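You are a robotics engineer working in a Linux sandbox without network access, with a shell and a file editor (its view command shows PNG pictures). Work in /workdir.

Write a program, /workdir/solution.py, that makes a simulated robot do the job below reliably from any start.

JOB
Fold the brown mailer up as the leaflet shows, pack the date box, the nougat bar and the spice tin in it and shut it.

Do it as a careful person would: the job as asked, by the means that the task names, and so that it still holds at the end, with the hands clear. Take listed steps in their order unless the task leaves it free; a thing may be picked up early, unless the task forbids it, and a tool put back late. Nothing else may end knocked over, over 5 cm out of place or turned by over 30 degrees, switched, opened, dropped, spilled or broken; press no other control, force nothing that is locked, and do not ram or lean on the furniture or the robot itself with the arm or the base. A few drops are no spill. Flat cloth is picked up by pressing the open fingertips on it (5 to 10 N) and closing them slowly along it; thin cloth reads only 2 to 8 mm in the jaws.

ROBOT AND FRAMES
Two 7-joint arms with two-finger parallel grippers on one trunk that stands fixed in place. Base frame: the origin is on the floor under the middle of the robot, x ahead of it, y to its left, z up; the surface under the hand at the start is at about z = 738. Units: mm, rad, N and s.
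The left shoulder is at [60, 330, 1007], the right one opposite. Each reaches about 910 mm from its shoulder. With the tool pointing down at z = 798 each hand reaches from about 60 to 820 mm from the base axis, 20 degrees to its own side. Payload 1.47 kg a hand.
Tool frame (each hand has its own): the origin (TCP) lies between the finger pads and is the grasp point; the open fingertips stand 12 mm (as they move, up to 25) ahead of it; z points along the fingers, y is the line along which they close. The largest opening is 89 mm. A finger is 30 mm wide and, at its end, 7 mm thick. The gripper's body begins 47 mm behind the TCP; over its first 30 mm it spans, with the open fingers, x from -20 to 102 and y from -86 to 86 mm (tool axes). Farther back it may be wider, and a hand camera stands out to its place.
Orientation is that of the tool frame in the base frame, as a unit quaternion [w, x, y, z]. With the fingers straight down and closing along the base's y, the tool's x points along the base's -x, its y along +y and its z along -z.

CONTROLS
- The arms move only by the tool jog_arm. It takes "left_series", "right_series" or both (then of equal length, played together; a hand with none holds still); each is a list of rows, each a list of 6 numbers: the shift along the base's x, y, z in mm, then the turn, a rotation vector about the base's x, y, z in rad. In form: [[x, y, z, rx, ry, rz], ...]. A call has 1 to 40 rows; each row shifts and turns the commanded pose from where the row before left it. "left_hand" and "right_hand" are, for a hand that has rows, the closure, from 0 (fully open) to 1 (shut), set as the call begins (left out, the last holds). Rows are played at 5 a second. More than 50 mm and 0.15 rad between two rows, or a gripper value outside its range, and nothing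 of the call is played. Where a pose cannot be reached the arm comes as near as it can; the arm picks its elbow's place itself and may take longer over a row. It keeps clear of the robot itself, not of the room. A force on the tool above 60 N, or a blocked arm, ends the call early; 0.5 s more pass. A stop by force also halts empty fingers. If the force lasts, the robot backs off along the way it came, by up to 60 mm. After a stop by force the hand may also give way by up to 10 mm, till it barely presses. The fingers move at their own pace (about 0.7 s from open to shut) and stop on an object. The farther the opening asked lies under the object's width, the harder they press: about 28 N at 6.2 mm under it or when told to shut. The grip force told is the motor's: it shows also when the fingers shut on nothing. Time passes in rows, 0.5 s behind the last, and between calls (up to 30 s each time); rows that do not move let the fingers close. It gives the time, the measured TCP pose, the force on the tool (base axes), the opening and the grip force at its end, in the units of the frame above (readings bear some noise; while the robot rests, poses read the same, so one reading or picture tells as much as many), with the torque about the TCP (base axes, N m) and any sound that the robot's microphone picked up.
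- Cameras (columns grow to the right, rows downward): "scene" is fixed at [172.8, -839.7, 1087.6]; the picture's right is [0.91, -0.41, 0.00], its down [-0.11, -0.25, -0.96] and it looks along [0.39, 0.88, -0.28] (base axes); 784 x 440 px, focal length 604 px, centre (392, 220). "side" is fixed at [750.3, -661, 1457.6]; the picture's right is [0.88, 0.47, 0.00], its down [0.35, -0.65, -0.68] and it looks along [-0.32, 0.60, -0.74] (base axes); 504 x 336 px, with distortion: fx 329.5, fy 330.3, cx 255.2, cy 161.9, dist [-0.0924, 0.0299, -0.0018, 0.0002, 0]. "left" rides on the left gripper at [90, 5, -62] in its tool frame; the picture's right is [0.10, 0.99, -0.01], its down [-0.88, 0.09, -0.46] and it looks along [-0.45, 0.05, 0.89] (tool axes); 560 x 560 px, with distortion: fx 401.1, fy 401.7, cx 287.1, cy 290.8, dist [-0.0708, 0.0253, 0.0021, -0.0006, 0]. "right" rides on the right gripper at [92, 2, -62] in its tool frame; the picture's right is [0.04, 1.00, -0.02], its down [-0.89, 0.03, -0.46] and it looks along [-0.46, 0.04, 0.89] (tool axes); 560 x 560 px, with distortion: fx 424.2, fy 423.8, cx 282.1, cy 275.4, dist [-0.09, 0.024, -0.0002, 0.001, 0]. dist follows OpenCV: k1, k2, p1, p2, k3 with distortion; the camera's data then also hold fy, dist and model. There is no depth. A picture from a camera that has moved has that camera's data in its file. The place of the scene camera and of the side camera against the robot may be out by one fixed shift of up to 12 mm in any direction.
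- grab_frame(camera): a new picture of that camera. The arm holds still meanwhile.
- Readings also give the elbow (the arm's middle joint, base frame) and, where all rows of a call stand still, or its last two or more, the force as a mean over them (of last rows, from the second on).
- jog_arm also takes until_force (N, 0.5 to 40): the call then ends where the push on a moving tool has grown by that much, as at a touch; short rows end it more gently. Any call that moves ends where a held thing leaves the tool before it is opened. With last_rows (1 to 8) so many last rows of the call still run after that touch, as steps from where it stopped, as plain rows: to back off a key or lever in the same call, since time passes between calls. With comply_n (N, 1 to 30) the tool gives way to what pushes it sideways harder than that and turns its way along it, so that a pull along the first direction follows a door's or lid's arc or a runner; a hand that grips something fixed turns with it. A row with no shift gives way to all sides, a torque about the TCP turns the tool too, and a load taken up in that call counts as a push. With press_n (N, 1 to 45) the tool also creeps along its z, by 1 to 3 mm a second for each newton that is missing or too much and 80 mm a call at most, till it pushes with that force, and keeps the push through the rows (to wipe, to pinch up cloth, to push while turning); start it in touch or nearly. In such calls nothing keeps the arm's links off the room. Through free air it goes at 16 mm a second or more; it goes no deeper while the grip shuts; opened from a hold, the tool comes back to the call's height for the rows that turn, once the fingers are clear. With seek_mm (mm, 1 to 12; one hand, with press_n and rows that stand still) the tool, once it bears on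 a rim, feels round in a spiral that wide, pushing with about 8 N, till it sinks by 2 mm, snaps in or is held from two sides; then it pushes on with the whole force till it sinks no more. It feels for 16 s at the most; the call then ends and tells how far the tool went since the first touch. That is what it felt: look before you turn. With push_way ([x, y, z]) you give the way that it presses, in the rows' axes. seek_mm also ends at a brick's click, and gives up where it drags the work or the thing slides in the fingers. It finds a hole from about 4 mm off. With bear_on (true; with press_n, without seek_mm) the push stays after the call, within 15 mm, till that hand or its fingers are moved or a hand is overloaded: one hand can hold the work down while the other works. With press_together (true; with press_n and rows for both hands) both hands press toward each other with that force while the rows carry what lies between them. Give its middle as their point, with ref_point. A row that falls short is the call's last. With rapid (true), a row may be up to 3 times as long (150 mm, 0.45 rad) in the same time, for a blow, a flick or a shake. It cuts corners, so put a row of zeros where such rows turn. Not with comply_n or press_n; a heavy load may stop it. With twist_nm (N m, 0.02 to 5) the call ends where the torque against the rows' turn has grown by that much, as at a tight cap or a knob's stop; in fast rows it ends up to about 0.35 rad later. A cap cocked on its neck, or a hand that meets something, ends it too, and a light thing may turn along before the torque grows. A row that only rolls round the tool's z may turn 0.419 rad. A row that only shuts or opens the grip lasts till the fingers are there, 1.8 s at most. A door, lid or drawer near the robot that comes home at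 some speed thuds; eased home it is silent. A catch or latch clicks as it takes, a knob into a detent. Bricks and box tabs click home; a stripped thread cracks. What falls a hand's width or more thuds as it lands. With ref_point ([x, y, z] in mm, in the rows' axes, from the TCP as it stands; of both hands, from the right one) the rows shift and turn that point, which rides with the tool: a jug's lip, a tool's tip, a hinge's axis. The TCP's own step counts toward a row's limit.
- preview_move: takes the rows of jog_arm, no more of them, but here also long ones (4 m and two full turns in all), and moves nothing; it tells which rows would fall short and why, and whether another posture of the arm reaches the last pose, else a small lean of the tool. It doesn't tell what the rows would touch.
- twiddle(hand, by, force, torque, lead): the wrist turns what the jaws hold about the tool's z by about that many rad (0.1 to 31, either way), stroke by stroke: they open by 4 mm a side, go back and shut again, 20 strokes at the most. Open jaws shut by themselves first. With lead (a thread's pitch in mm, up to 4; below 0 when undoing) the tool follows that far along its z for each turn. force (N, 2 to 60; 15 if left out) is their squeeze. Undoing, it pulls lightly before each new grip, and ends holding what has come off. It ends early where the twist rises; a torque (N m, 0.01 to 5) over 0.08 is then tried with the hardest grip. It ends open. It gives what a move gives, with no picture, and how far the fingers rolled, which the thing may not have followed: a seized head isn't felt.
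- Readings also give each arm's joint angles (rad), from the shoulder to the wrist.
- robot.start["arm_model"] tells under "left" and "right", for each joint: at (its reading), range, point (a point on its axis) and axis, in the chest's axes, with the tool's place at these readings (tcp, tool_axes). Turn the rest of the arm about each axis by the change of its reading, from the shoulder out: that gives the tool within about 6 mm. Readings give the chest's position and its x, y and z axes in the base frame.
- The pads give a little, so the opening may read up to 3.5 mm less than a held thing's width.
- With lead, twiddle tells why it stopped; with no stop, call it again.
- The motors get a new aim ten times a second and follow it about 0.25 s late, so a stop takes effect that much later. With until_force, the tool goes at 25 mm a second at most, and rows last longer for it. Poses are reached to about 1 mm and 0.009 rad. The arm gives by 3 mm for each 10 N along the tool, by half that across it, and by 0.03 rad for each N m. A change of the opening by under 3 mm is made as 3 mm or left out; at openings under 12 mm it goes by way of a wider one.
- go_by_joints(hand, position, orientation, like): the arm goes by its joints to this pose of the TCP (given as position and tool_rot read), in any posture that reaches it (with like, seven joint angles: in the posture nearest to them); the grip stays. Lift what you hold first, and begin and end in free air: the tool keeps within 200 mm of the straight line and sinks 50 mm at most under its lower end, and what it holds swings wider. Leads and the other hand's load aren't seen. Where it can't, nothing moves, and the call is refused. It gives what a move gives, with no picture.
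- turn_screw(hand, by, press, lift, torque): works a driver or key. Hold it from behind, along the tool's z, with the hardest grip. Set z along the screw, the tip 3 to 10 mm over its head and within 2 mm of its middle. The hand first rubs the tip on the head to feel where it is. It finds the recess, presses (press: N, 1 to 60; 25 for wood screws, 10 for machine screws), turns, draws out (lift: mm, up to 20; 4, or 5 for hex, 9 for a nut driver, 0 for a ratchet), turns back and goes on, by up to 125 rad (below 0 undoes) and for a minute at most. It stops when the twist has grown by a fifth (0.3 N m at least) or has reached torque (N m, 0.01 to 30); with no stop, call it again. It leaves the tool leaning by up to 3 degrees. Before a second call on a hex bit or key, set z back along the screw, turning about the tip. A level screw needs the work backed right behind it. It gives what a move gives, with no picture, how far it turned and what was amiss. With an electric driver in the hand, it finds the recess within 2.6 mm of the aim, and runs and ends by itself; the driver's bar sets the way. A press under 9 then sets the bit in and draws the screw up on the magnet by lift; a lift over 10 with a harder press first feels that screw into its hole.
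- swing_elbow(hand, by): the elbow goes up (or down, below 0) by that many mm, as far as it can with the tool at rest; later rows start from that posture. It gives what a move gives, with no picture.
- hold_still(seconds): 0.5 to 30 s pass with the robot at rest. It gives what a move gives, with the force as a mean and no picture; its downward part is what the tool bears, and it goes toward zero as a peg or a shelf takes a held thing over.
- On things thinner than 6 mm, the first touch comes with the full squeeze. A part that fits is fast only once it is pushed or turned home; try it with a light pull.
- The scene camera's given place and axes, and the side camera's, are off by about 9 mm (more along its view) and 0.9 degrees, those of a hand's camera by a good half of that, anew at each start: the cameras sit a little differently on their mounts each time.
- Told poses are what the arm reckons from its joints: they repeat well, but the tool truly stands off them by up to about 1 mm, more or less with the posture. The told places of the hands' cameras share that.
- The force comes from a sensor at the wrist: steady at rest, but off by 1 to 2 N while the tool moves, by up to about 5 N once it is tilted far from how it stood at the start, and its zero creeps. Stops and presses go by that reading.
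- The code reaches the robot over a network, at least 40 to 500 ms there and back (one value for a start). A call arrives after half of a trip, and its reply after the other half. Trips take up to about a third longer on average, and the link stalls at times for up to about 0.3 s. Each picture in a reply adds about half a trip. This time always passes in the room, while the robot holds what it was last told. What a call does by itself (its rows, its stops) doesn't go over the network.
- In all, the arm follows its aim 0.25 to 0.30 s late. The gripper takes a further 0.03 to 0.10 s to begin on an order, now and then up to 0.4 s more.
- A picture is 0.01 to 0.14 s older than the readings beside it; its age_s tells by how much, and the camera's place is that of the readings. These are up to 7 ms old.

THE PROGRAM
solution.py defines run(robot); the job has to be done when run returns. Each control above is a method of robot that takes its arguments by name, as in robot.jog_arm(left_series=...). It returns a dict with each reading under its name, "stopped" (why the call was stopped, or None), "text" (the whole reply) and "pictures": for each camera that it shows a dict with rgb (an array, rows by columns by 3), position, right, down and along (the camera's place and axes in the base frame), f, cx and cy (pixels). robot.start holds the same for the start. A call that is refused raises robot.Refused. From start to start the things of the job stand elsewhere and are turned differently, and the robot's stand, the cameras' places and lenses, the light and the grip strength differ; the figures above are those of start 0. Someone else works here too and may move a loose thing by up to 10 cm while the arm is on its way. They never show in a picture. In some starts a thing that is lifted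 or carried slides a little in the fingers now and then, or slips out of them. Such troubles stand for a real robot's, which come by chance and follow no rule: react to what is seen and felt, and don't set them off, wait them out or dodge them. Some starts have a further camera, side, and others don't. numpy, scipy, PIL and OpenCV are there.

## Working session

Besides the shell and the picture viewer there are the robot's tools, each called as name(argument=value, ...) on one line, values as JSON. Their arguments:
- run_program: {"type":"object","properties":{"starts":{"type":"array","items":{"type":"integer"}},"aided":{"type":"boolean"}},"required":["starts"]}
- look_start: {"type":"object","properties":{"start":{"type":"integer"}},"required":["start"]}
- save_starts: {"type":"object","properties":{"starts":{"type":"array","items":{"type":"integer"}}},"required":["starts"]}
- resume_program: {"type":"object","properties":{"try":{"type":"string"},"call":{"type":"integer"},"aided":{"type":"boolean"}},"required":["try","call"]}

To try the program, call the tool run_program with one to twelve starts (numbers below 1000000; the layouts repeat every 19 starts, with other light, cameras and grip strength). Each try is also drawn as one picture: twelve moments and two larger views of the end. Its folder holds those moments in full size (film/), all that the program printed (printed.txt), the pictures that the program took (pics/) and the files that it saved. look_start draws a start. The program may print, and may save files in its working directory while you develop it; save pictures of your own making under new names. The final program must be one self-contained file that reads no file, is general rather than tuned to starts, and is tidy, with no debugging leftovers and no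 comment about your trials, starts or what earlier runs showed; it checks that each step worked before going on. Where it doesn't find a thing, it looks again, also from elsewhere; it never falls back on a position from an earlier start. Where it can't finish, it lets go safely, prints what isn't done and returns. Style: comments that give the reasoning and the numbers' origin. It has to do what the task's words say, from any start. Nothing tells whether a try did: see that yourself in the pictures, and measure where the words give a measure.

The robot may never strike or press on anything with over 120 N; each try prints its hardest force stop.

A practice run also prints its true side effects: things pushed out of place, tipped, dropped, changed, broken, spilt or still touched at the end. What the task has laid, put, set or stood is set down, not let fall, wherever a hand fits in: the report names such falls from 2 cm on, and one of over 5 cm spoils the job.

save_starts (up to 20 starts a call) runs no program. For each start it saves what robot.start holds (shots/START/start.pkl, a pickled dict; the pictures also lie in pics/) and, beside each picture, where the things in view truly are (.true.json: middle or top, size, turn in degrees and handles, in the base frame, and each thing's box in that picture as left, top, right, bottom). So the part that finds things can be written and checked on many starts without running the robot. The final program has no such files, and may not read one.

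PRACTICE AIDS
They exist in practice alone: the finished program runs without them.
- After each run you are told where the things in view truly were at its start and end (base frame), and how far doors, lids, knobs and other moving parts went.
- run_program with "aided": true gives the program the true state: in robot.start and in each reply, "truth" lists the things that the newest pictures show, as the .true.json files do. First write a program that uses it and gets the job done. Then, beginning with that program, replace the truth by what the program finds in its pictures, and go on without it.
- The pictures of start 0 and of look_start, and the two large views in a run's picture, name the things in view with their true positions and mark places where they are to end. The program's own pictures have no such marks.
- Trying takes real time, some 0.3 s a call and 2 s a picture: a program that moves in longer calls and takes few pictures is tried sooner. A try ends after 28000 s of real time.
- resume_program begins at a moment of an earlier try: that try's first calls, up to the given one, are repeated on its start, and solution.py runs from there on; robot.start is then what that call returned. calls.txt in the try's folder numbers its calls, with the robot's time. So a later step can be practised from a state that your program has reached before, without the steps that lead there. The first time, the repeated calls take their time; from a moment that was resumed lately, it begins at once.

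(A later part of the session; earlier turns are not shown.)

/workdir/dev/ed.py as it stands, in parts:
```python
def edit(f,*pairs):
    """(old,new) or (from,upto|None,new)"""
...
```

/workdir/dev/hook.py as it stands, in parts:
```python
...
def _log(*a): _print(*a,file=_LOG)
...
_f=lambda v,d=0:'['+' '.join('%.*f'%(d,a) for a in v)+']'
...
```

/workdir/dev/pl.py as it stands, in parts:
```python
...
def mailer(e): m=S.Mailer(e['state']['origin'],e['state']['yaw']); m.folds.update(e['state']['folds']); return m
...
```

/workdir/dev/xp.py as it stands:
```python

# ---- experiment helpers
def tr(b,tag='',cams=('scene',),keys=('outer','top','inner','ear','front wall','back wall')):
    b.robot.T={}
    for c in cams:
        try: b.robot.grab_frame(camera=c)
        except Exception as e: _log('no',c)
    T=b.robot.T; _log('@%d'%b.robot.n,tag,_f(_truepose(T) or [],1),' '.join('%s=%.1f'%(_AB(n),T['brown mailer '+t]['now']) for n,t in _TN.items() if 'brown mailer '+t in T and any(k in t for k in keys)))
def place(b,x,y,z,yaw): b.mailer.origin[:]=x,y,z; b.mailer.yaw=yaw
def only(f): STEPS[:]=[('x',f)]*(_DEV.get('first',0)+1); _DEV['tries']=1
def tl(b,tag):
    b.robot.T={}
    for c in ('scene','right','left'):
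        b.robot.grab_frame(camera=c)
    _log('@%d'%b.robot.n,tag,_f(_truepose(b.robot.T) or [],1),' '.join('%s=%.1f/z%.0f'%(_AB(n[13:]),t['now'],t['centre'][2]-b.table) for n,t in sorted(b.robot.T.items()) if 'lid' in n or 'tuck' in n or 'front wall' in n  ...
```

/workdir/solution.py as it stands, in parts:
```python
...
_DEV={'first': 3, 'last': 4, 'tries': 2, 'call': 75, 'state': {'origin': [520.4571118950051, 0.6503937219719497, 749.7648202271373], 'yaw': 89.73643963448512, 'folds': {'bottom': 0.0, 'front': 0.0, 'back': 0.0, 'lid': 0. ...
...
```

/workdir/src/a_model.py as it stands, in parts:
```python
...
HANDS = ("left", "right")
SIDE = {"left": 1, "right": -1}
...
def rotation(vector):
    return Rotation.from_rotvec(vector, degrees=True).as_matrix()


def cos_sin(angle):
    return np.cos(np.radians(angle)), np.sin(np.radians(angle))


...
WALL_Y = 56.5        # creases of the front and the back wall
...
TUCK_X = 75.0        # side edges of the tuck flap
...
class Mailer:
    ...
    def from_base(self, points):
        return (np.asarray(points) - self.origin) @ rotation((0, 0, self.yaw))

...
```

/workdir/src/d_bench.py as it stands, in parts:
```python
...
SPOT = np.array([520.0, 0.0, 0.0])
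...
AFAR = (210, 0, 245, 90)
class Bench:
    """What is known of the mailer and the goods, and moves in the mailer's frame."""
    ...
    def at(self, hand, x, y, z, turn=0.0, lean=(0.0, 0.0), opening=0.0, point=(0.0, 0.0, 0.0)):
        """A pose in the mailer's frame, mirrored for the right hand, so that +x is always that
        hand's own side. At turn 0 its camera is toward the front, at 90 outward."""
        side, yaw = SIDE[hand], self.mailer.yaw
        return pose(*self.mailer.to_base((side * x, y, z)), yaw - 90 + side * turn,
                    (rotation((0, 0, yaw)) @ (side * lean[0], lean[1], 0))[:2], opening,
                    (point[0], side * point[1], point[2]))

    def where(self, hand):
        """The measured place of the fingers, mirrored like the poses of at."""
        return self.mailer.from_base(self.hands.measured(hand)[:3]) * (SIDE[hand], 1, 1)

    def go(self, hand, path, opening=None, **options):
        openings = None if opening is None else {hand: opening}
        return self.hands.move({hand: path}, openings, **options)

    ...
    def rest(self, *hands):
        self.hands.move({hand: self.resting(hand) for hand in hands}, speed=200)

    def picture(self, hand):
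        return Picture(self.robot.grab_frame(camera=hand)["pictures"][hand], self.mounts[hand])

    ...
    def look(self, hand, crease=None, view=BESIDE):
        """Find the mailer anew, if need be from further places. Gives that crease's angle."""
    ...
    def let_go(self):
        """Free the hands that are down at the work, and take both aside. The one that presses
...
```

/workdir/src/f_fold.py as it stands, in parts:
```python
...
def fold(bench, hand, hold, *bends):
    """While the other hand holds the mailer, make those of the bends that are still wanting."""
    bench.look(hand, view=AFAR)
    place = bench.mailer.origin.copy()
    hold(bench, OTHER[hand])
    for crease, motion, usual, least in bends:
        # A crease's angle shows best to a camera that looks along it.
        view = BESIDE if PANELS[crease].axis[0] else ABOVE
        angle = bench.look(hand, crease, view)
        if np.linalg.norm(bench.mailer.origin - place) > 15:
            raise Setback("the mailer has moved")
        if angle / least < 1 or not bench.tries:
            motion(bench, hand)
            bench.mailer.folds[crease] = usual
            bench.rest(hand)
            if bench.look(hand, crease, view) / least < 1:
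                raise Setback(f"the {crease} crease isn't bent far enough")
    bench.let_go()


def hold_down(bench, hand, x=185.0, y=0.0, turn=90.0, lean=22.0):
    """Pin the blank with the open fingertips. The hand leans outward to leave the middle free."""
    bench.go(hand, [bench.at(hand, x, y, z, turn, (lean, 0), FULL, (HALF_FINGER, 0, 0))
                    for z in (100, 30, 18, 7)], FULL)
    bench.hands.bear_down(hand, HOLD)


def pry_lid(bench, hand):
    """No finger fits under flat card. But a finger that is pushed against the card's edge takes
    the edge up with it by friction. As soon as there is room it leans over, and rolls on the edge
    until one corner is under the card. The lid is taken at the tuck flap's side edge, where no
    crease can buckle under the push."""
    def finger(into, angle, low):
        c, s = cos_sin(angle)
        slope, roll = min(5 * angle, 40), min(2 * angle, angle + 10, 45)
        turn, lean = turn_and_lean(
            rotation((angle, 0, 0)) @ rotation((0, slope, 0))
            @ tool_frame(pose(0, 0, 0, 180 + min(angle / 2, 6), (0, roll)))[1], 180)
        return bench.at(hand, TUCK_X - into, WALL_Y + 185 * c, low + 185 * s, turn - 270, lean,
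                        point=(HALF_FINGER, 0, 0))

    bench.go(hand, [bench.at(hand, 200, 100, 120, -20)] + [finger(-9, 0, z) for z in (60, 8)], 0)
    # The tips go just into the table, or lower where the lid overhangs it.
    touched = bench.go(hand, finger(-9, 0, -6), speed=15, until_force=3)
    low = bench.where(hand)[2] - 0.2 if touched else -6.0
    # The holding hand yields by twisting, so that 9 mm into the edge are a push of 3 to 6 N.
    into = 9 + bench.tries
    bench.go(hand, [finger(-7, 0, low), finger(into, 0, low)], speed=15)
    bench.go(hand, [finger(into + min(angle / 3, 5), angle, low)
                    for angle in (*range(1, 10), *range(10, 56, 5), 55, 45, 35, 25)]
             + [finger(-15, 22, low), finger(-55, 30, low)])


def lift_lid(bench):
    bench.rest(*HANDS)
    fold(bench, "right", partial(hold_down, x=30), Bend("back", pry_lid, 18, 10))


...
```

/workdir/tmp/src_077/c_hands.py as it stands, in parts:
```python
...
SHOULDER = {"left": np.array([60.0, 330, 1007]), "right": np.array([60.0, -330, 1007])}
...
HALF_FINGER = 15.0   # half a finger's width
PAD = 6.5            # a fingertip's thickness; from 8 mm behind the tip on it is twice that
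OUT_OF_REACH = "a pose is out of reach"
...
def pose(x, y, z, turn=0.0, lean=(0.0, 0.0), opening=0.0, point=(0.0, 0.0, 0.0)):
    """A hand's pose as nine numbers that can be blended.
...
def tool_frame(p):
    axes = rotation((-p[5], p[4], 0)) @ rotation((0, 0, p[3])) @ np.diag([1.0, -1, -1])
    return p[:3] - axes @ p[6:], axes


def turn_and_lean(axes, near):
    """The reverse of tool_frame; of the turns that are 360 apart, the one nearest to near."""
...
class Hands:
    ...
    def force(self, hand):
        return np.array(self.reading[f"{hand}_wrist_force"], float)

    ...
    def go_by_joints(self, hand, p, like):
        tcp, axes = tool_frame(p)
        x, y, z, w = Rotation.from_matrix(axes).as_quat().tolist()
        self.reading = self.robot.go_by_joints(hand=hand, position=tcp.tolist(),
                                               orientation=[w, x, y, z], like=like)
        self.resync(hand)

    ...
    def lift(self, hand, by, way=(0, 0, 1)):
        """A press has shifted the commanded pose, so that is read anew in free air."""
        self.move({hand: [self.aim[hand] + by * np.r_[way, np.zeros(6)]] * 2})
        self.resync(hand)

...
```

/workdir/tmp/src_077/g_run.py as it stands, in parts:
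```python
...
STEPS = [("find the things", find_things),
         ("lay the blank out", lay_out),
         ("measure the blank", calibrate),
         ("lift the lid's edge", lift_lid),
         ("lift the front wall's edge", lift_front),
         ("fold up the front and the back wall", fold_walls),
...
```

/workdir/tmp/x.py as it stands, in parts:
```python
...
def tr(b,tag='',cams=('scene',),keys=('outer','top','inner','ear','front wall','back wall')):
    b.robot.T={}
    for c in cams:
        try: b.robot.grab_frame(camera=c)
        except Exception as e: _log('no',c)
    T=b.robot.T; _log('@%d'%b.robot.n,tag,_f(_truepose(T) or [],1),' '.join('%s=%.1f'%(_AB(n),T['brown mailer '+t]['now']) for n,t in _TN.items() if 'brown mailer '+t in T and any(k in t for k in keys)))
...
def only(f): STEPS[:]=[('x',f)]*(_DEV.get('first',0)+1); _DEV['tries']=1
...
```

```bash
cd /workdir
dev/st 079_start71 4 0 330 | grep -v "^@" | sed -n 2,6p; grep -E "^ *(12[2-9])\b" runs/079_start71/calls.txt | cut -c1-200; cat dev/hook.py | head -60
```

```text
 124 lift_front:1171/look t252 R[-210.2 -1.1 256.9]F[1 0 -0]w88.8/0.1 
 126 lift_front:1172 t259 L[-13.3 46.8 10.5]F[0 0 0]w0.0/23 
 127 lift_front:1173/bear_down t261 L[-12.3 49.4 4.3]F[-2 -3 26]w0.0/22 
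 128 lift_front:1174 t263 L[-12.2 49.4 4.3]F[-3 -4 30]w0.0/22 R[-161.5 -36.9 211.5]F[0 -0 -0]w0.0/21 right hand OOR: row 3 (row 3: joint 1, 6 at its end (1 is at the shoulder); short by 18.0 mm and 0.0 rad)
## Setback while trying to lift the front wall's edge: a pose is out of reach
122 243.4 s jog_arm
123 248.8 s jog_arm
124 252.3 s jog_arm
125 252.5 s grab_frame
126 259.4 s jog_arm
127 261.1 s jog_arm
128 262.6 s jog_arm
129 264.7 s jog_arm


# ======================= development hook (not part of the final program) =======================
import pickle as _pk, sys as _sys, json as _js, time as _tm
_LOG=open('log.txt','w',buffering=1); _print=print
def _log(*a): _print(*a,file=_LOG)
def print(*a): _print(*a); _log('##',*a)
_f=lambda v,d=0:'['+' '.join('%.*f'%(d,a) for a in v)+']'
_AB=lambda n:''.join(w[0] for w in n.split()).upper()
_TN={'front':'front wall','back':'back wall','lid':'lid','tuck':'tuck flap'}
for _h in HANDS:
    for _a,_b in (('front ear',)*2,('back ear',)*2,('wing','lid wing'),('outer','outer wall'),('top','wall top'),('inner','inner wall')): _TN[f'{_h} {_a}']=f'{OTHER[_h]} {_b}'
class _Stop(BaseException): pass
class _Proxy:
    def __init__(s,r): s.r=r; s.start=r.start; s.Refused=r.Refused; s.n=_DEV.get('call',0); s.b=None; s.T={}; s.pics=[]
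    def __getattr__(s,name):
        def call(**kw):
            s.n+=1; r=getattr(s.r,name)(**kw)
            fr=_sys._getframe(1); who=[]
            while fr:
                if fr.f_code.co_name not in('play','move','go','call','run','_run','<listcomp>','_step','_go','_look2','_look','_survey','view','picture'): who.append('%s:%d'%(fr.f_code.co_name,fr.f_lineno))
                fr=fr.f_back
            who=who[0] if who[0].split(':')[0] not in ('grip','lift','bear_down','wait','rest','look') else who[1]+'/'+who[0].split(':')[0]
            if name=='grab_frame':
                for t in r.get('truth') or []: s.T[t['name']]=t
                d=r['pictures'][kw['camera']]
                if d is not None:
                    s.pics.append(dict(n=s.n,who=who,cam=kw['camera'],data={k:v for k,v in d.items() if k!='rgb'},truth=r.get('truth'),state=_state(s.b),reading={k:v for k,v in s.b.hands.reading.items() if k not in('pictures','arm_model','truth')}))
                    _pk.dump(s.pics,open('pics.pkl','wb'))
                return r
            H=s.b.hands; old=H.reading; H.reading=r
            hs=[h for h in HANDS if h+'_series' in kw or kw.get('hand')==h or np.linalg.norm(r[h+'_wrist_force'])>6] or HANDS
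            ex=[l for l in r['text'].split('\n') if not l.startswith(('left_','right_','chest','time_s')) and 'joints allow' not in l and not l.startswith('stops so far')]
            ex=' | '.join(ex).replace("the force on the tool changed by as much as was asked; the commanded pose now lies on the row's line, as far along as the tool got",'touch').replace('out of reach, approached as far as the arm can','OOR').replace('; the commanded pose is now the measured one','')
            def tip(h):
                p=H.measured(h); t,R=tool_frame(p); return s.b.mailer.from_base(t+R[:,2]*tip_reach(np.clip(H.opening(h),0,FULL)))
            _log(' %d %s t%.0f'%(s.n,who,r['time_s']),*[h[0].upper()+_f(tip(h),1)+'F'+_f(H.force(h)@rotation((0,0,s.b.mailer.yaw)),_DEV.get('fd',0))+'w%.1f/%.2g'%(H.opening(h),r[h+'_finger_force']) for h in hs],ex[:260]); H.reading=old
            if who.split(':')[0] in _DEV.get('spy',()):
                T={}
                for c in ('scene',*hs[-1:]): s.n+=1; T.update({t['name']:t for t in s.r.grab_frame(camera=c).get('truth') or []}); s.pics.append(dict(n=s.n,who='spy',cam=c,truth=None))
                _pk.dump(s.pics,open('pics.pkl','wb'))
                _log('      ~',' '.join('%s=%.1f'%(_AB(n),T['brown mailer '+t]['now']) for n,t in _TN.items() if abs(T.get('brown mailer '+t,{}).get('now',0))>2 and not('ear' in n and abs(T['brown mailer '+t]['now']-90)<2)))
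            return r
        return call
def _state(b): return dict(origin=b.mailer.origin.tolist(),yaw=float(b.mailer.yaw),folds={k:float(v) for k,v in b.mailer.folds.items()},mounts={h:b.mounts[h].tolist() for h in HANDS},goods={k:g and [np.asarray(g.centre).tolist(),*map(float,g[1:])] for k,g in b.goods.items()},packed={k:float(v) for k,v in b.packed.items()})
def _truepose(T):
    A=[];B=[]
    for n,p in (('front wall',(0,-56.5)),('back wall',(0,56.5)),('left outer wall',(-90.7,0)),('right outer wall',(90.7,0))):
        if 'brown mailer '+n in T: A.append(p); B.append(T['brown mailer '+n]['pivot'][:2])
    if 'brown mailer' in T: A.append((0,0)); B.append(T['brown mailer']['centre'][:2])
    if len(A)<2: return None
    a=np.array(A)@[1,1j]; b=np.array(B)@[1,1j]; r=np.vdot(a-a.mean(),b-b.mean()); r/=abs(r); o=b.mean()-r*a.mean()
    return o.real,o.imag,nearest(np.degrees(np.angle(r)),90)
def _report(b,tag):
    T=b.robot.T; m=b.mailer; tp=_truepose(T)
    fo=[(n,v,T.get('brown mailer '+_TN.get(n,'-'),{}).get('now')) for n,v in m.folds.items()]
    _log('@%d'%b.robot.n,tag,_f([*m.origin,m.yaw],1),'err'+_f(np.r_[m.origin[:2],m.yaw]-tp,1) if tp else '','sh'+_f(_SH,2),' '.join('%s=%.0f%s'%(_AB(n),v,'' if t is None else '(%.0f)'%t) for n,v,t in fo if (abs(v)>2 or abs(t or 0)>2) and not(v==90 and abs((t or 90)-90)<4))); _SH.clear()
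_SH=[]; _fit=fit_mailer
def fit_mailer(*a,**k): r=_fit(*a,**k); _SH.append(r); return r
_fg=find_good
```

```bash
cd /workdir; cat > tmp/x1.py <<'E'
def x(b):
    _DEV['fd']=1
    hand='right'
    b.rest(*HANDS)
    b.look(hand, view=AFAR)
    hold_down(b,'left',x=30)
    for kind,into in (('broad',9),('narrow',9),('broad',6),('narrow',6),('broad',12),('narrow',12),('broad',9),('flat',9)):
        b.look(hand)
        def finger(i, angle, low):
            c, s = cos_sin(angle)
            if kind=='narrow': slope,roll,t,pt,R=np.clip(4*(angle-1.5),0,28),min(2*angle,angle+5),180+min(angle/2,4),(HALF_FINGER,0,0),185
            else: slope,roll,t,pt,R=np.clip(7*(angle-1),0,28)*(kind=='broad'),min(1.5*angle,angle+3),270+min(angle/2,3)*(kind=='broad'),(0,PAD,0),189
            turn, lean = turn_and_lean(rotation((angle, 0, 0)) @ rotation((0, slope, 0)) @ tool_frame(pose(0, 0, 0, t, (0, roll)))[1], t)
            return b.at(hand, TUCK_X - i, WALL_Y + R * c, low + R * s, turn-270,lean, point=pt)
        assert abs(b.mailer.from_base(tool_frame(finger(0,0,0))[0])[0])>80
        b.go(hand, [b.at(hand, 200, 100, 120, -20)] + [finger(-9, 0, z) for z in (60, 8)], 0)
        b.go(hand, finger(-9, 0, -6), speed=15, until_force=3)
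        low = b.where(hand)[2] - 0.4
        b.go(hand, [finger(-7, 0, low), finger(into, 0, low)], speed=15)
        f0=_f(b.hands.force(hand),1)
        b.go(hand, [finger(into + min(a / 3, 2), a, low) for a in (*range(1, 10), 11, 13)])
        tr(b,'RES %s f0 %s f1 %s'%((kind,into),f0,_f(b.hands.force(hand),1)),keys=('back wall',))
        for back in (2,3.5):
            b.go(hand, finger(into+2-back,13,low)); tr(b,'RES    -%s %s'%(back,_f(b.hands.force(hand),1)),keys=('back wall',))
        b.go(hand,[finger(-20,13,low)]); _log('RES    free',_f(b.hands.force(hand),1),_f(b.hands.reading['right_joint angles'],2))
        b.go(hand,[finger(-50,20,low)])
only(x)
E
cat dev/xp.py tmp/x1.py > tmp/x.py; dev/mk first=3 run=077_start71 extra=tmp/x.py; grep -n "go_by_joints" -B6 -A3 src/e_goods.py
```

```text
resume at call 75
324-
325-
326-def find_things(bench):
327-    """Bring the arms into a known posture, find the things and measure the blank."""
328-    for hand in sorted(HANDS, key=lambda hand: SIDE[hand] * bench.hands.aim[hand][1]):
329-        # Elbow up and the wrist in the middle of its range.
330:        bench.hands.go_by_joints(hand, pose(520, SIDE[hand] * 330, bench.table + 340),
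331-                                 [0, -0.05, 0, 1.75, 0, 1.45, 0])
332-    bench.survey(blank=True)
333-    calibrate(bench)
```

resume_program(try="077_start71", call=75, aided=true)

```text
start 71: the program ran to its end; ended at 324 s after 98 calls; force stops 0; side effects: none; picture: runs/080_start71/film.png
truly, at the start (base frame, mm): brown mailer middle [456.0, -60.0, 751.0], turned 12.0 degrees; date box middle [467.0, -348.0, 758.0], turned -21.0 degrees; brown mailer inside top [455.0, -56.0, 752.0], turned 12.0 degrees; nougat bar middle [509.0, 308.0, 757.0], turned 8.0 degrees; spice tin middle [317.0, -236.0, 758.0], turned -60.0 degrees; brown mailer front wall middle [474.0, -143.0, 751.0], turned to 0.0 degrees (shut 90.0, open 0.0); brown mailer left front ear middle [364.0, -166.0, 751.0], turned to -0.0 degrees (shut 90.0, open 0.0); brown mailer right front ear middle [584.0, -119.0, 751.0], turned to -0.0 degrees (shut 90.0, open 0.0); brown mailer left outer wall middle [339.0, -85.0, 751.0], turned to -0.0 degrees (shut 90.0, open 0.0); brown mailer right lid wing middle [519.0, 128.0, 751.0], turned to 0.0 degrees (shut 90.0, open 0.0); brown mailer lid middle [421.0, 106.0, 751.0], turned to -0.0 degrees (shut 90.0, open 0.0); brown mailer left wall top middle [307.0, -92.0, 751.0], turned to -0.0 degrees (shut 90.0, open 0.0); brown mailer tuck flap middle [404.0, 184.0, 751.0], turned to -0.0 degrees (shut 90.0, open 0.0); brown mailer left inner wall middle [276.0, -99.0, 751.0], turned to -0.0 degrees (shut 90.0, open 0.0); brown mailer back wall middle [438.0, 24.0, 751.0], turned to -0.0 degrees (shut 90.0, open 0.0); brown mailer right back ear middle [548.0, 46.0, 751.0], turned to 0.0 degrees (shut 90.0, open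 0.0)
truly, at the end (base frame, mm): brown mailer middle [516.0, 6.0, 751.0], turned 80.0 degrees; date box middle [467.0, -348.0, 758.0], turned -21.0 degrees; brown mailer inside top [512.0, 7.0, 752.0], turned 80.0 degrees; nougat bar middle [509.0, 308.0, 757.0], turned 8.0 degrees; spice tin middle [349.0, -419.0, 758.0], turned -105.0 degrees; brown mailer right inner wall middle [548.0, 188.0, 751.0], turned to -0.0 degrees (shut 90.0, open 0.0); brown mailer left inner wall middle [485.0, -175.0, 751.0], turned to -0.0 degrees (shut 90.0, open 0.0); brown mailer right wall top middle [542.0, 156.0, 751.0], turned to -0.0 degrees (shut 90.0, open 0.0); brown mailer left wall top middle [490.0, -144.0, 751.0], turned to 0.1 degrees (shut 90.0, open 0.0); brown mailer left front ear middle [580.0, -119.0, 751.0], turned to 0.0 degrees (shut 90.0, open 0.0); brown mailer right outer wall middle [537.0, 124.0, 751.0], turned to 0.0 degrees (shut 90.0, open 0.0); brown mailer left outer wall middle [496.0, -112.0, 751.0], turned to 0.0 degrees (shut 90.0, open 0.0); brown mailer right back ear middle [452.0, 131.0, 751.0], turned to 0.0 degrees (shut 90.0, open 0.0); brown mailer right front ear middle [618.0, 103.0, 751.0], turned to 0.0 degrees (shut 90.0, open 0.0); brown mailer left back ear middle [414.0, -90.0, 751.0], turned to 0.0 degrees (shut 90.0, open 0.0); brown mailer right lid wing middle [365.0, 134.0, 751.0], turned to 0.1 degrees (shut 90.0, open 0.0)
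truly, parts that move: brown mailer front wall turns from 90 (shut) to 0 (open) degrees: 0 at the start, 0 to 0.1 on the way, 0.1 at the end; brown mailer left front ear turns from 90 (shut) to 0 (open) degrees: -0 at the start, -0 to -0 on the way, 0 at the end; brown mailer right front ear turns from 90 (shut) to 0 (open) degrees: -0 at the start, -0 to -0 on the way, 0 at the end; brown mailer left outer wall turns from 90 (shut) to 0 (open) degrees: -0 at the start, -0 to 0.1 on the way, 0 at the end; brown mailer right lid wing turns from 90 (shut) to 0 (open) degrees: 0 at the start, 0 to 0.1 on the way, 0.1 at the end; brown mailer lid turns from 90 (shut) to 0 (open) degrees: -0 at the start, -0.4 to 6 on the way, -0.2 at the end; brown mailer left wall top turns from 90 (shut) to 0 (open) degrees: -0 at the start, -0 to 0.1 on the way, 0.1 at the end; brown mailer tuck flap turns from 90 (shut) to 0 (open) degrees: -0 at the start, -0.6 to 0.3 on the way, 0.1 at the end
Setback while trying to x: a pose is out of reach
```

```bash
cd /workdir; grep -E "RES|##" $(ls -d runs/* | tail -1)/log.txt | sed -E 's/^@[0-9]+ //; s/RES //; s/\[5[0-9.]+ [-0-9.]+ ([0-9.]+)\]/y\1/' | tr -s ' ' | awk '/^\(/{printf "\n"} {printf "%s |",$0}'
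```

```text
('broad', 9) f0 [-1.1 -7.7 5.8] f1 [-0.3 0.2 0.2] y88.1 B=-0.0 | -2 [-0.1 0.5 -0.1] y88.1 B=-0.0 | -3.5 [-0.1 0.7 0.1] y88.1 B=-0.0 | free [0.1 0.1 0.2] [0.82 -0.34 0.01 2.98 1.25 0.27 -0.18] |
('narrow', 9) f0 [-0.7 -10.1 7.0] f1 [-1.2 -3.0 -0.7] y86.1 B=7.6 | -2 [-1.0 -1.7 -0.7] y86.1 B=7.8 | -3.5 [-0.1 0.1 0.0] y86.3 B=0.3 | free [-0.1 0.7 0.3] [0.88 -0.30 0.03 2.97 1.47 0.18 -1.84] |
('broad', 6) f0 [-9.8 -19.8 28.5] f1 [-0.4 0.3 0.3] y85.8 B=0.0 | -2 [-0.2 0.6 0.1] y85.8 B=0.0 | -3.5 [0.0 0.6 0.1] y85.8 B=0.0 | free [-0.1 0.5 -0.2] [0.18 -0.41 0.77 2.94 1.53 0.45 -0.21] |
('narrow', 6) f0 [-1.5 -11.7 9.8] f1 [-0.9 -3.2 -1.1] y84.6 B=7.7 | -2 [-1.2 -1.6 -1.0] y84.6 B=7.9 | -3.5 [0.0 0.4 -0.3] y84.6 B=0.3 | free [0.0 0.5 -0.2] [0.50 -0.30 0.48 2.95 1.60 0.26 -1.85] |
('broad', 12) f0 [-5.0 -19.5 21.9] f1 [-1.6 -3.9 -0.9] y82.5 B=7.5 | -2 [-2.1 -1.2 -0.3] y82.5 B=7.4 | -3.5 [-0.2 0.8 -0.2] y82.5 B=0.2 | free [0.0 0.8 0.1] [0.18 -0.40 0.82 2.94 1.58 0.42 -0.17] |
('narrow', 12) f0 [-3.0 -14.2 11.2] f1 [-1.8 -3.1 -0.4] y79.9 B=7.4 | -2 [-1.6 -1.6 -0.9] y79.9 B=7.7 | -3.5 [-0.5 0.7 0.0] y79.9 B=0.3 | free [0.2 0.5 0.2] [0.61 -0.26 0.49 2.91 1.68 0.16 -1.78] |## Setback while trying to x: a pose is out of reach |## dev stop |## end t324 real 249 cpu 2 |
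```

```bash
cd /workdir; python - <<'E'
import sys; sys.path.insert(0,'dev')
from ed import edit
s=open('src/f_fold.py').read()
a=s.index('def pry_lid'); b=s.index('def lift_lid')
new='''def pry_lid(bench, hand):
    """No finger fits under flat card. But a finger that is pushed against the card's edge takes
    the edge up with it by friction. As soon as there is room it leans over, and rolls on the edge
    until one corner is under the card. The lid is taken at the tuck flap's side edge, where no
    crease can buckle under the push."""
    def finger(into, angle, low):
        c, s = cos_sin(angle)
        over = np.interp(angle, [1.5, 9], [0, 1])
        turn, lean = turn_and_lean(
            rotation((angle, 0, 0)) @ rotation((0, 32 * over, 0))
            @ tool_frame(pose(0, 0, 0, 180 - 4 * over, (0, -20 * over)))[1], 180)
        return bench.at(hand, TUCK_X - into, WALL_Y + 187 * c, low + 187 * s, turn - 270, lean,
                        point=(HALF_FINGER, 0, 0))

    bench.go(hand, [bench.at(hand, 200, 100, 120, -20)] + [finger(-8, 0, z) for z in (60, 8)], 0)
    # The tips skim the table, or go lower where the lid overhangs it.
    touched = bench.go(hand, finger(-6, 0, -6), speed=15, until_force=3)
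    low = bench.where(hand)[2] if touched else -6.0
    # The blank yields by twisting, so that 9 mm into the edge are a push of 3 to 7 N. The arm
    # yields downward, and tips that were pressed onto the table would stick there as they lean.
    into = 9 + bench.tries
    bench.go(hand, [finger(2, 0, low), finger(into, 0, low + 1)], speed=15)
    low += np.clip(bench.hands.force(hand)[2], 0, 20) / 2
    bench.go(hand, [finger(into + min(angle / 3, 4), angle, low)
                    for angle in (*range(10), *range(10, 56, 5), 55, 45, 35, 25)]
             + [finger(-15, 22, low), finger(-55, 30, low)])


'''
open('src/f_fold.py','w').write(s[:a]+new+s[b:])
edit('e_goods.py',('''    """Bring the arms into a known posture, find the things and measure the blank."""
    for hand in sorted(HANDS, key=lambda hand: SIDE[hand] * bench.hands.aim[hand][1]):
        # Elbow up and the wrist in the middle of its range.
        bench.hands.go_by_joints(hand, pose(520, SIDE[hand] * 330, bench.table + 340),
                                 [0, -0.05, 0, 1.75, 0, 1.45, 0])
''','''    bench.unwind()
'''))
edit('d_bench.py',('''    def picture(self, hand):''','''    def unwind(self):
        """Bring the arms into a known posture: elbow up, the wrist in the middle of its range.
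        A hand may swing wide on the way, so it first rises above the mailer's lid."""
        high = self.table + 340
        for hand in sorted(HANDS, key=lambda hand: SIDE[hand] * self.hands.aim[hand][1]):
            if self.hands.aim[hand][2] < high - 120:
                with suppress(Setback):
                    self.hands.lift(hand, high - self.hands.aim[hand][2])
            self.hands.go_by_joints(hand, pose(SPOT[0], SHOULDER[hand][1], high),
                                    [0, -0.05, 0, 1.75, 0, 1.45, 0])

    def picture(self, hand):'''))
edit('g_run.py',('''                bench.let_go()
        else:''','''                bench.let_go()
                if str(setback) == OUT_OF_REACH:   # an arm may have wound itself to a joint's end
                    with suppress(Setback, robot.Refused):
                        bench.unwind()
                        bench.rest(*HANDS)
        else:'''))
E
dev/ss 3 4 | cut -c1-180 | grep -E "pry_lid|^@|!"
cat > tmp/x1.py <<'E'
_g0=Bench.go
def _go(s,hand,path,opening=None,**o):
    if hand=='right' and len(np.atleast_2d(path))>22 and _DEV.get('n',0)<4:
        _DEV['n']=_DEV.get('n',0)+1
        _g0(s,hand,path[:12]); tr(s,'RES f %s'%_f(s.hands.force(hand),1),keys=('back wall',))
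        p=s.hands.aim[hand].copy(); p[1]-=40
        return _g0(s,hand,p)
    return _g0(s,hand,path,opening,**o)
Bench.go=_go
def x(b):
    b.rest(*HANDS); b.look('right',view=AFAR); hold_down(b,'left',x=30)
    for k in range(4):
        b.look('right'); pry_lid(b,'right'); b.rest('right')
    b.let_go(); lift_lid(b); _log('RES',_f(b.hands.reading['right_joint angles'],2))
STEPS[3]=('x',x)
E
cat dev/xp.py tmp/x1.py > tmp/x.py; dev/mk first=3 last=4 tries=1 run=077_start71 extra=tmp/x.py
```

```text
@3 look [515.0 -0.0 736.8 90.0] err[0.0 0.0 0.0] sh[]
@7 look [513.8 1.1 736.8 90.0] err[0.0 0.0 0.0] sh[]
 9 pry_lid:1148 t21 L[17.7 3.7 8.1]F[-3 -3 29]w89.1 R[-96.9 243.5 -0.1] as was asked R-pad/table:3
 10 pry_lid:1153 t23 L[19.6 4.6 8.0]F[0 -1 29]w89.1 R[-84.1 244.9 0.8]F[-5 2 -0]  R-pad/TF:1 R+pad/TF:5
 11 pry_lid:1155 t30 L[21.1 5.6 7.8]F[3 0 28]w89.1 R[-142.5 221.7 85.8]  R+pad/TF:6 R-pad/TF:3
@14 look [510.3 3.9 736.8 88.2] err[0.0 0.0 0.0] sh[] B=20(20)
@19 look [513.2 0.4 736.8 88.0] err[0.0 0.0 0.0] sh[] B=20(19)
@33 look [511.3 2.7 736.8 87.7] err[0.0 0.0 0.0] sh[] F=27(27) B=12(12)
resume at call 75
```

resume_program(try="077_start71", call=75, aided=true)

```text
start 71: the program ran to its end; ended at 302 s after 63 calls; force stops 0; side effects: none; picture: runs/081_start71/film.png
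truly, at the start (base frame, mm): brown mailer middle [456.0, -60.0, 751.0], turned 12.0 degrees; date box middle [467.0, -348.0, 758.0], turned -21.0 degrees; brown mailer inside top [455.0, -56.0, 752.0], turned 12.0 degrees; nougat bar middle [509.0, 308.0, 757.0], turned 8.0 degrees; spice tin middle [317.0, -236.0, 758.0], turned -60.0 degrees; brown mailer front wall middle [474.0, -143.0, 751.0], turned to 0.0 degrees (shut 90.0, open 0.0); brown mailer left front ear middle [364.0, -166.0, 751.0], turned to -0.0 degrees (shut 90.0, open 0.0); brown mailer right front ear middle [584.0, -119.0, 751.0], turned to -0.0 degrees (shut 90.0, open 0.0); brown mailer left outer wall middle [339.0, -85.0, 751.0], turned to -0.0 degrees (shut 90.0, open 0.0); brown mailer right lid wing middle [519.0, 128.0, 751.0], turned to 0.0 degrees (shut 90.0, open 0.0); brown mailer lid middle [421.0, 106.0, 751.0], turned to -0.0 degrees (shut 90.0, open 0.0); brown mailer left wall top middle [307.0, -92.0, 751.0], turned to -0.0 degrees (shut 90.0, open 0.0); brown mailer tuck flap middle [404.0, 184.0, 751.0], turned to -0.0 degrees (shut 90.0, open 0.0); brown mailer left inner wall middle [276.0, -99.0, 751.0], turned to -0.0 degrees (shut 90.0, open 0.0); brown mailer back wall middle [438.0, 24.0, 751.0], turned to -0.0 degrees (shut 90.0, open 0.0); brown mailer right back ear middle [548.0, 46.0, 751.0], turned to 0.0 degrees (shut 90.0, open 0.0)
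truly, at the end (base frame, mm): brown mailer middle [515.0, 7.0, 751.0], turned 80.0 degrees; date box middle [467.0, -348.0, 758.0], turned -21.0 degrees; brown mailer inside top [511.0, 8.0, 752.0], turned 80.0 degrees; nougat bar middle [509.0, 308.0, 757.0], turned 8.0 degrees; spice tin middle [349.0, -419.0, 758.0], turned -105.0 degrees; brown mailer right inner wall middle [546.0, 189.0, 751.0], turned to -0.0 degrees (shut 90.0, open 0.0); brown mailer right wall top middle [541.0, 157.0, 751.0], turned to 0.0 degrees (shut 90.0, open 0.0); brown mailer left inner wall middle [484.0, -174.0, 751.0], turned to -0.0 degrees (shut 90.0, open 0.0); brown mailer left wall top middle [489.0, -143.0, 751.0], turned to 0.1 degrees (shut 90.0, open 0.0); brown mailer left front ear middle [579.0, -118.0, 751.0], turned to 0.0 degrees (shut 90.0, open 0.0); brown mailer right outer wall middle [535.0, 126.0, 751.0], turned to 0.0 degrees (shut 90.0, open 0.0); brown mailer left outer wall middle [495.0, -111.0, 751.0], turned to 0.0 degrees (shut 90.0, open 0.0); brown mailer right back ear middle [451.0, 132.0, 751.0], turned to 0.0 degrees (shut 90.0, open 0.0); brown mailer right front ear middle [617.0, 104.0, 751.0], turned to 0.0 degrees (shut 90.0, open 0.0); brown mailer left back ear middle [413.0, -89.0, 751.0], turned to 0.0 degrees (shut 90.0, open 0.0); brown mailer right lid wing middle [364.0, 136.0, 752.0], turned to 1.4 degrees (shut 90.0, open 0.0)
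truly, parts that move: brown mailer front wall turns from 90 (shut) to 0 (open) degrees: 0 at the start, 0 to 0 on the way, 0 at the end; brown mailer left front ear turns from 90 (shut) to 0 (open) degrees: -0 at the start, -0 to -0 on the way, 0 at the end; brown mailer right front ear turns from 90 (shut) to 0 (open) degrees: -0 at the start, -0 to -0 on the way, 0 at the end; brown mailer left outer wall turns from 90 (shut) to 0 (open) degrees: -0 at the start, -0 to 0.1 on the way, 0 at the end; brown mailer right lid wing turns from 90 (shut) to 0 (open) degrees: 0 at the start, 0 to 1.4 on the way, 1.4 at the end; brown mailer lid turns from 90 (shut) to 0 (open) degrees: -0 at the start, -1.4 to 7.5 on the way, -1.3 at the end; brown mailer left wall top turns from 90 (shut) to 0 (open) degrees: -0 at the start, -0 to 0.1 on the way, 0.1 at the end; brown mailer tuck flap turns from 90 (shut) to 0 (open) degrees: -0 at the start, -0 to 1.3 on the way, 0.3 at the end
Setback while trying to x: the back crease isn't bent far enough
```

```bash
cd /workdir; f=$(ls -d runs/* | tail -1)/log.txt; n=$(grep -n "finger(2, 0, low)" solution.py | cut -d: -f1); grep -E "RES|##|B=|pry_lid:$n" $f | sed -E 's/L\[[^ ]* [^ ]* [^ ]* [^ ]* [^ ]* R/R/; s/sh\[[^]]*\]//' | cut -c1-130
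```

```text
 85 pry_lid:1153 t173 R[-83.6 244.6 0.2]F[-5 0 1]w0.0/22 
@87 RES f [-0.2 0.3 0.0] [519.4 2.0 87.8] B=0.0
 94 pry_lid:1153 t195 R[-85.9 243.7 -0.1]F[-9 1 4]w0.0/22 
@96 RES f [-0.3 0.1 0.0] [517.8 3.8 85.9] B=0.0
 103 pry_lid:1153 t217 R[-86.3 243.3 -0.0]F[-11 2 6]w0.0/22 
@105 RES f [-2.5 -7.5 -0.7] [516.2 5.6 84.1] B=9.6
 112 pry_lid:1153 t239 R[-86.2 244.0 -0.1]F[-8 2 1]w0.0/23 
@114 RES f [-3.6 -7.2 -0.4] [515.0 7.0 81.8] B=9.2
 130 pry_lid:1153 t278 R[-84.9 243.3 0.2]F[-4 1 0]w0.0/22 
## Setback while trying to x: the back crease isn't bent far enough
## dev stop
## end t302 real 213 cpu 2
```

```bash
cd /workdir; python - <<'E'
import sys; sys.path.insert(0,'dev')
from ed import edit
s=open('src/f_fold.py').read()
a=s.index('    # The tips skim the table'); b=s.index('def lift_lid')
new='''    # The tips go just into the table, or lower where the lid overhangs it.
    touched = bench.go(hand, finger(-6, 0, -6), speed=15, until_force=3)
    low = bench.where(hand)[2] - 0.4 if touched else -6.0
    # The blank yields by twisting, so that 12 mm into the edge are a push of only 3 to 7 N. The
    # push lasts only if the finger follows it up, and turns slowly enough to keep to its path.
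    into = 12 + bench.tries
    bench.go(hand, [finger(5, 0, low), finger(into, 0, low + 0.5)], speed=15)
    low += np.clip(bench.hands.force(hand)[2], 0, 20) / 3   # the push bends the arm downward
    bench.go(hand, [finger(into + min(angle, 5), angle, low) for angle in np.arange(0, 10, 0.4)]
             + [finger(into + 5, angle, low) for angle in (*range(10, 56, 5), 55, 45, 35, 25)]
             + [finger(-15, 22, low), finger(-55, 30, low)])


'''
open('src/f_fold.py','w').write(s[:a]+new+s[b:])
edit('f_fold.py',('np.interp(angle, [1.5, 9], [0, 1])','np.interp(angle, [2, 10], [0, 1])'))
E
cat > tmp/x1.py <<'E'
_g0=Bench.go
def _go(s,hand,path,opening=None,**o):
    if hand=='right' and len(np.atleast_2d(path))>32 and _DEV.get('n',0)<2:
        _DEV['n']=_DEV.get('n',0)+1
        for a,b_ in ((0,6),(6,14),(14,27)) if _DEV['n']==1 else ((0,27),):
            _g0(s,hand,path[a:b_]); tr(s,'RES %d f %s'%(b_,_f(s.hands.force(hand),1)),keys=('back wall',))
        p=s.hands.aim[hand].copy(); p[1]-=40
        return _g0(s,hand,p)
    return _g0(s,hand,path,opening,**o)
Bench.go=_go
def x(b):
    for k in range(2):
        b.rest(*HANDS); b.look('right',view=AFAR); hold_down(b,'left',x=30)
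        pry_lid(b,'right'); b.let_go()
    lift_lid(b); _log('RES',_f(b.hands.reading['right_joint angles'],2))
STEPS[3]=('x',x)
E
cat dev/xp.py tmp/x1.py > tmp/x.py; dev/mk first=3 last=4 tries=1 run=077_start71 extra=tmp/x.py
```

```text
resume at call 75
```

resume_program(try="077_start71", call=75, aided=true)

```text
start 71: the program ran to its end; ended at 283 s after 57 calls; force stops 0; side effects: none; picture: runs/082_start71/film.png
truly, at the start (base frame, mm): brown mailer middle [456.0, -60.0, 751.0], turned 12.0 degrees; date box middle [467.0, -348.0, 758.0], turned -21.0 degrees; brown mailer inside top [455.0, -56.0, 752.0], turned 12.0 degrees; nougat bar middle [509.0, 308.0, 757.0], turned 8.0 degrees; spice tin middle [317.0, -236.0, 758.0], turned -60.0 degrees; brown mailer front wall middle [474.0, -143.0, 751.0], turned to 0.0 degrees (shut 90.0, open 0.0); brown mailer left front ear middle [364.0, -166.0, 751.0], turned to -0.0 degrees (shut 90.0, open 0.0); brown mailer right front ear middle [584.0, -119.0, 751.0], turned to -0.0 degrees (shut 90.0, open 0.0); brown mailer left outer wall middle [339.0, -85.0, 751.0], turned to -0.0 degrees (shut 90.0, open 0.0); brown mailer right lid wing middle [519.0, 128.0, 751.0], turned to 0.0 degrees (shut 90.0, open 0.0); brown mailer lid middle [421.0, 106.0, 751.0], turned to -0.0 degrees (shut 90.0, open 0.0); brown mailer left wall top middle [307.0, -92.0, 751.0], turned to -0.0 degrees (shut 90.0, open 0.0); brown mailer tuck flap middle [404.0, 184.0, 751.0], turned to -0.0 degrees (shut 90.0, open 0.0); brown mailer left inner wall middle [276.0, -99.0, 751.0], turned to -0.0 degrees (shut 90.0, open 0.0); brown mailer back wall middle [438.0, 24.0, 751.0], turned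 to -0.0 degrees (shut 90.0, open 0.0); brown mailer right back ear middle [548.0, 46.0, 751.0], turned to 0.0 degrees (shut 90.0, open 0.0)
truly, at the end (base frame, mm): brown mailer middle [517.0, 11.0, 751.0], turned 81.0 degrees; date box middle [467.0, -348.0, 758.0], turned -21.0 degrees; brown mailer inside top [513.0, 12.0, 752.0], turned 81.0 degrees; nougat bar middle [509.0, 308.0, 757.0], turned 8.0 degrees; spice tin middle [349.0, -419.0, 758.0], turned -105.0 degrees; brown mailer right inner wall middle [546.0, 193.0, 751.0], turned to -0.0 degrees (shut 90.0, open 0.0); brown mailer left inner wall middle [489.0, -171.0, 751.0], turned to -0.0 degrees (shut 90.0, open 0.0); brown mailer right wall top middle [541.0, 162.0, 751.0], turned to 0.0 degrees (shut 90.0, open 0.0); brown mailer left wall top middle [494.0, -140.0, 751.0], turned to 0.1 degrees (shut 90.0, open 0.0); brown mailer left front ear middle [583.0, -113.0, 751.0], turned to 0.0 degrees (shut 90.0, open 0.0); brown mailer right outer wall middle [536.0, 130.0, 751.0], turned to 0.0 degrees (shut 90.0, open 0.0); brown mailer left outer wall middle [499.0, -108.0, 751.0], turned to 0.0 degrees (shut 90.0, open 0.0); brown mailer right back ear middle [451.0, 135.0, 752.0], turned to 0.0 degrees (shut 90.0, open 0.0); brown mailer right front ear middle [618.0, 109.0, 751.0], turned to 0.0 degrees (shut 90.0, open 0.0); brown mailer left back ear middle [417.0, -87.0, 752.0], turned to 0.0 degrees (shut 90.0, open 0.0); brown mailer right lid wing middle [365.0, 137.0, 757.0], turned to 0.2 degrees (shut 90.0, open 0.0)
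truly, parts that move: brown mailer front wall turns from 90 (shut) to 0 (open) degrees: 0 at the start, 0 to 0 on the way, 0 at the end; brown mailer left front ear turns from 90 (shut) to 0 (open) degrees: -0 at the start, -0 to -0 on the way, 0 at the end; brown mailer right front ear turns from 90 (shut) to 0 (open) degrees: -0 at the start, -0 to -0 on the way, 0 at the end; brown mailer left outer wall turns from 90 (shut) to 0 (open) degrees: -0 at the start, -0 to 0.1 on the way, 0 at the end; brown mailer right lid wing turns from 90 (shut) to 0 (open) degrees: 0 at the start, 0 to 0.2 on the way, 0.2 at the end; brown mailer lid turns from 90 (shut) to 0 (open) degrees: -0 at the start, -0.8 to 7.1 on the way, 0.3 at the end; brown mailer left wall top turns from 90 (shut) to 0 (open) degrees: -0 at the start, -0 to 0.1 on the way, 0.1 at the end; brown mailer tuck flap turns from 90 (shut) to 0 (open) degrees: -0 at the start, -0 to 1.2 on the way, 0.9 at the end
Setback while trying to x: the back crease isn't bent far enough
```

```bash
cd /workdir; f=$(ls -d runs/* | tail -1)/log.txt; n=$(grep -n "finger(5, 0, low)" solution.py | cut -d: -f1); grep -E "RES|##|B=|pry_lid:$n" $f | sed -E 's/L\[[^ ]* [^ ]* [^ ]* [^ ]* [^ ]* R/R/; s/sh\[[^]]*\]//' | cut -c1-130
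```

```text
 83 pry_lid:1153 t171 R[-81.2 244.0 0.1]F[-7 1 4]w0.0/22 
@85 RES 6 f [-0.7 -5.9 -0.4] [520.2 3.0 87.6] B=1.1
@87 RES 14 f [-2.8 -5.6 -0.1] [519.4 3.4 87.2] B=2.5
@89 RES 27 f [0.0 0.0 -0.1] [519.2 3.8 86.9] B=0.5
 104 pry_lid:1153 t213 R[-81.8 244.5 -0.1]F[-9 2 5]w0.0/22 
@106 RES 27 f [-2.8 -5.5 -0.7] [518.0 7.4 83.6] B=9.1
 123 pry_lid:1153 t255 R[-82.3 244.4 -0.0]F[-8 1 4]w0.0/22 
@128 look [516.2 11.0 749.8 81.3] err[-1.0 0.0 0.3]  B=4(3)
## Setback while trying to x: the back crease isn't bent far enough
## dev stop
## end t282 real 166 cpu 2
```

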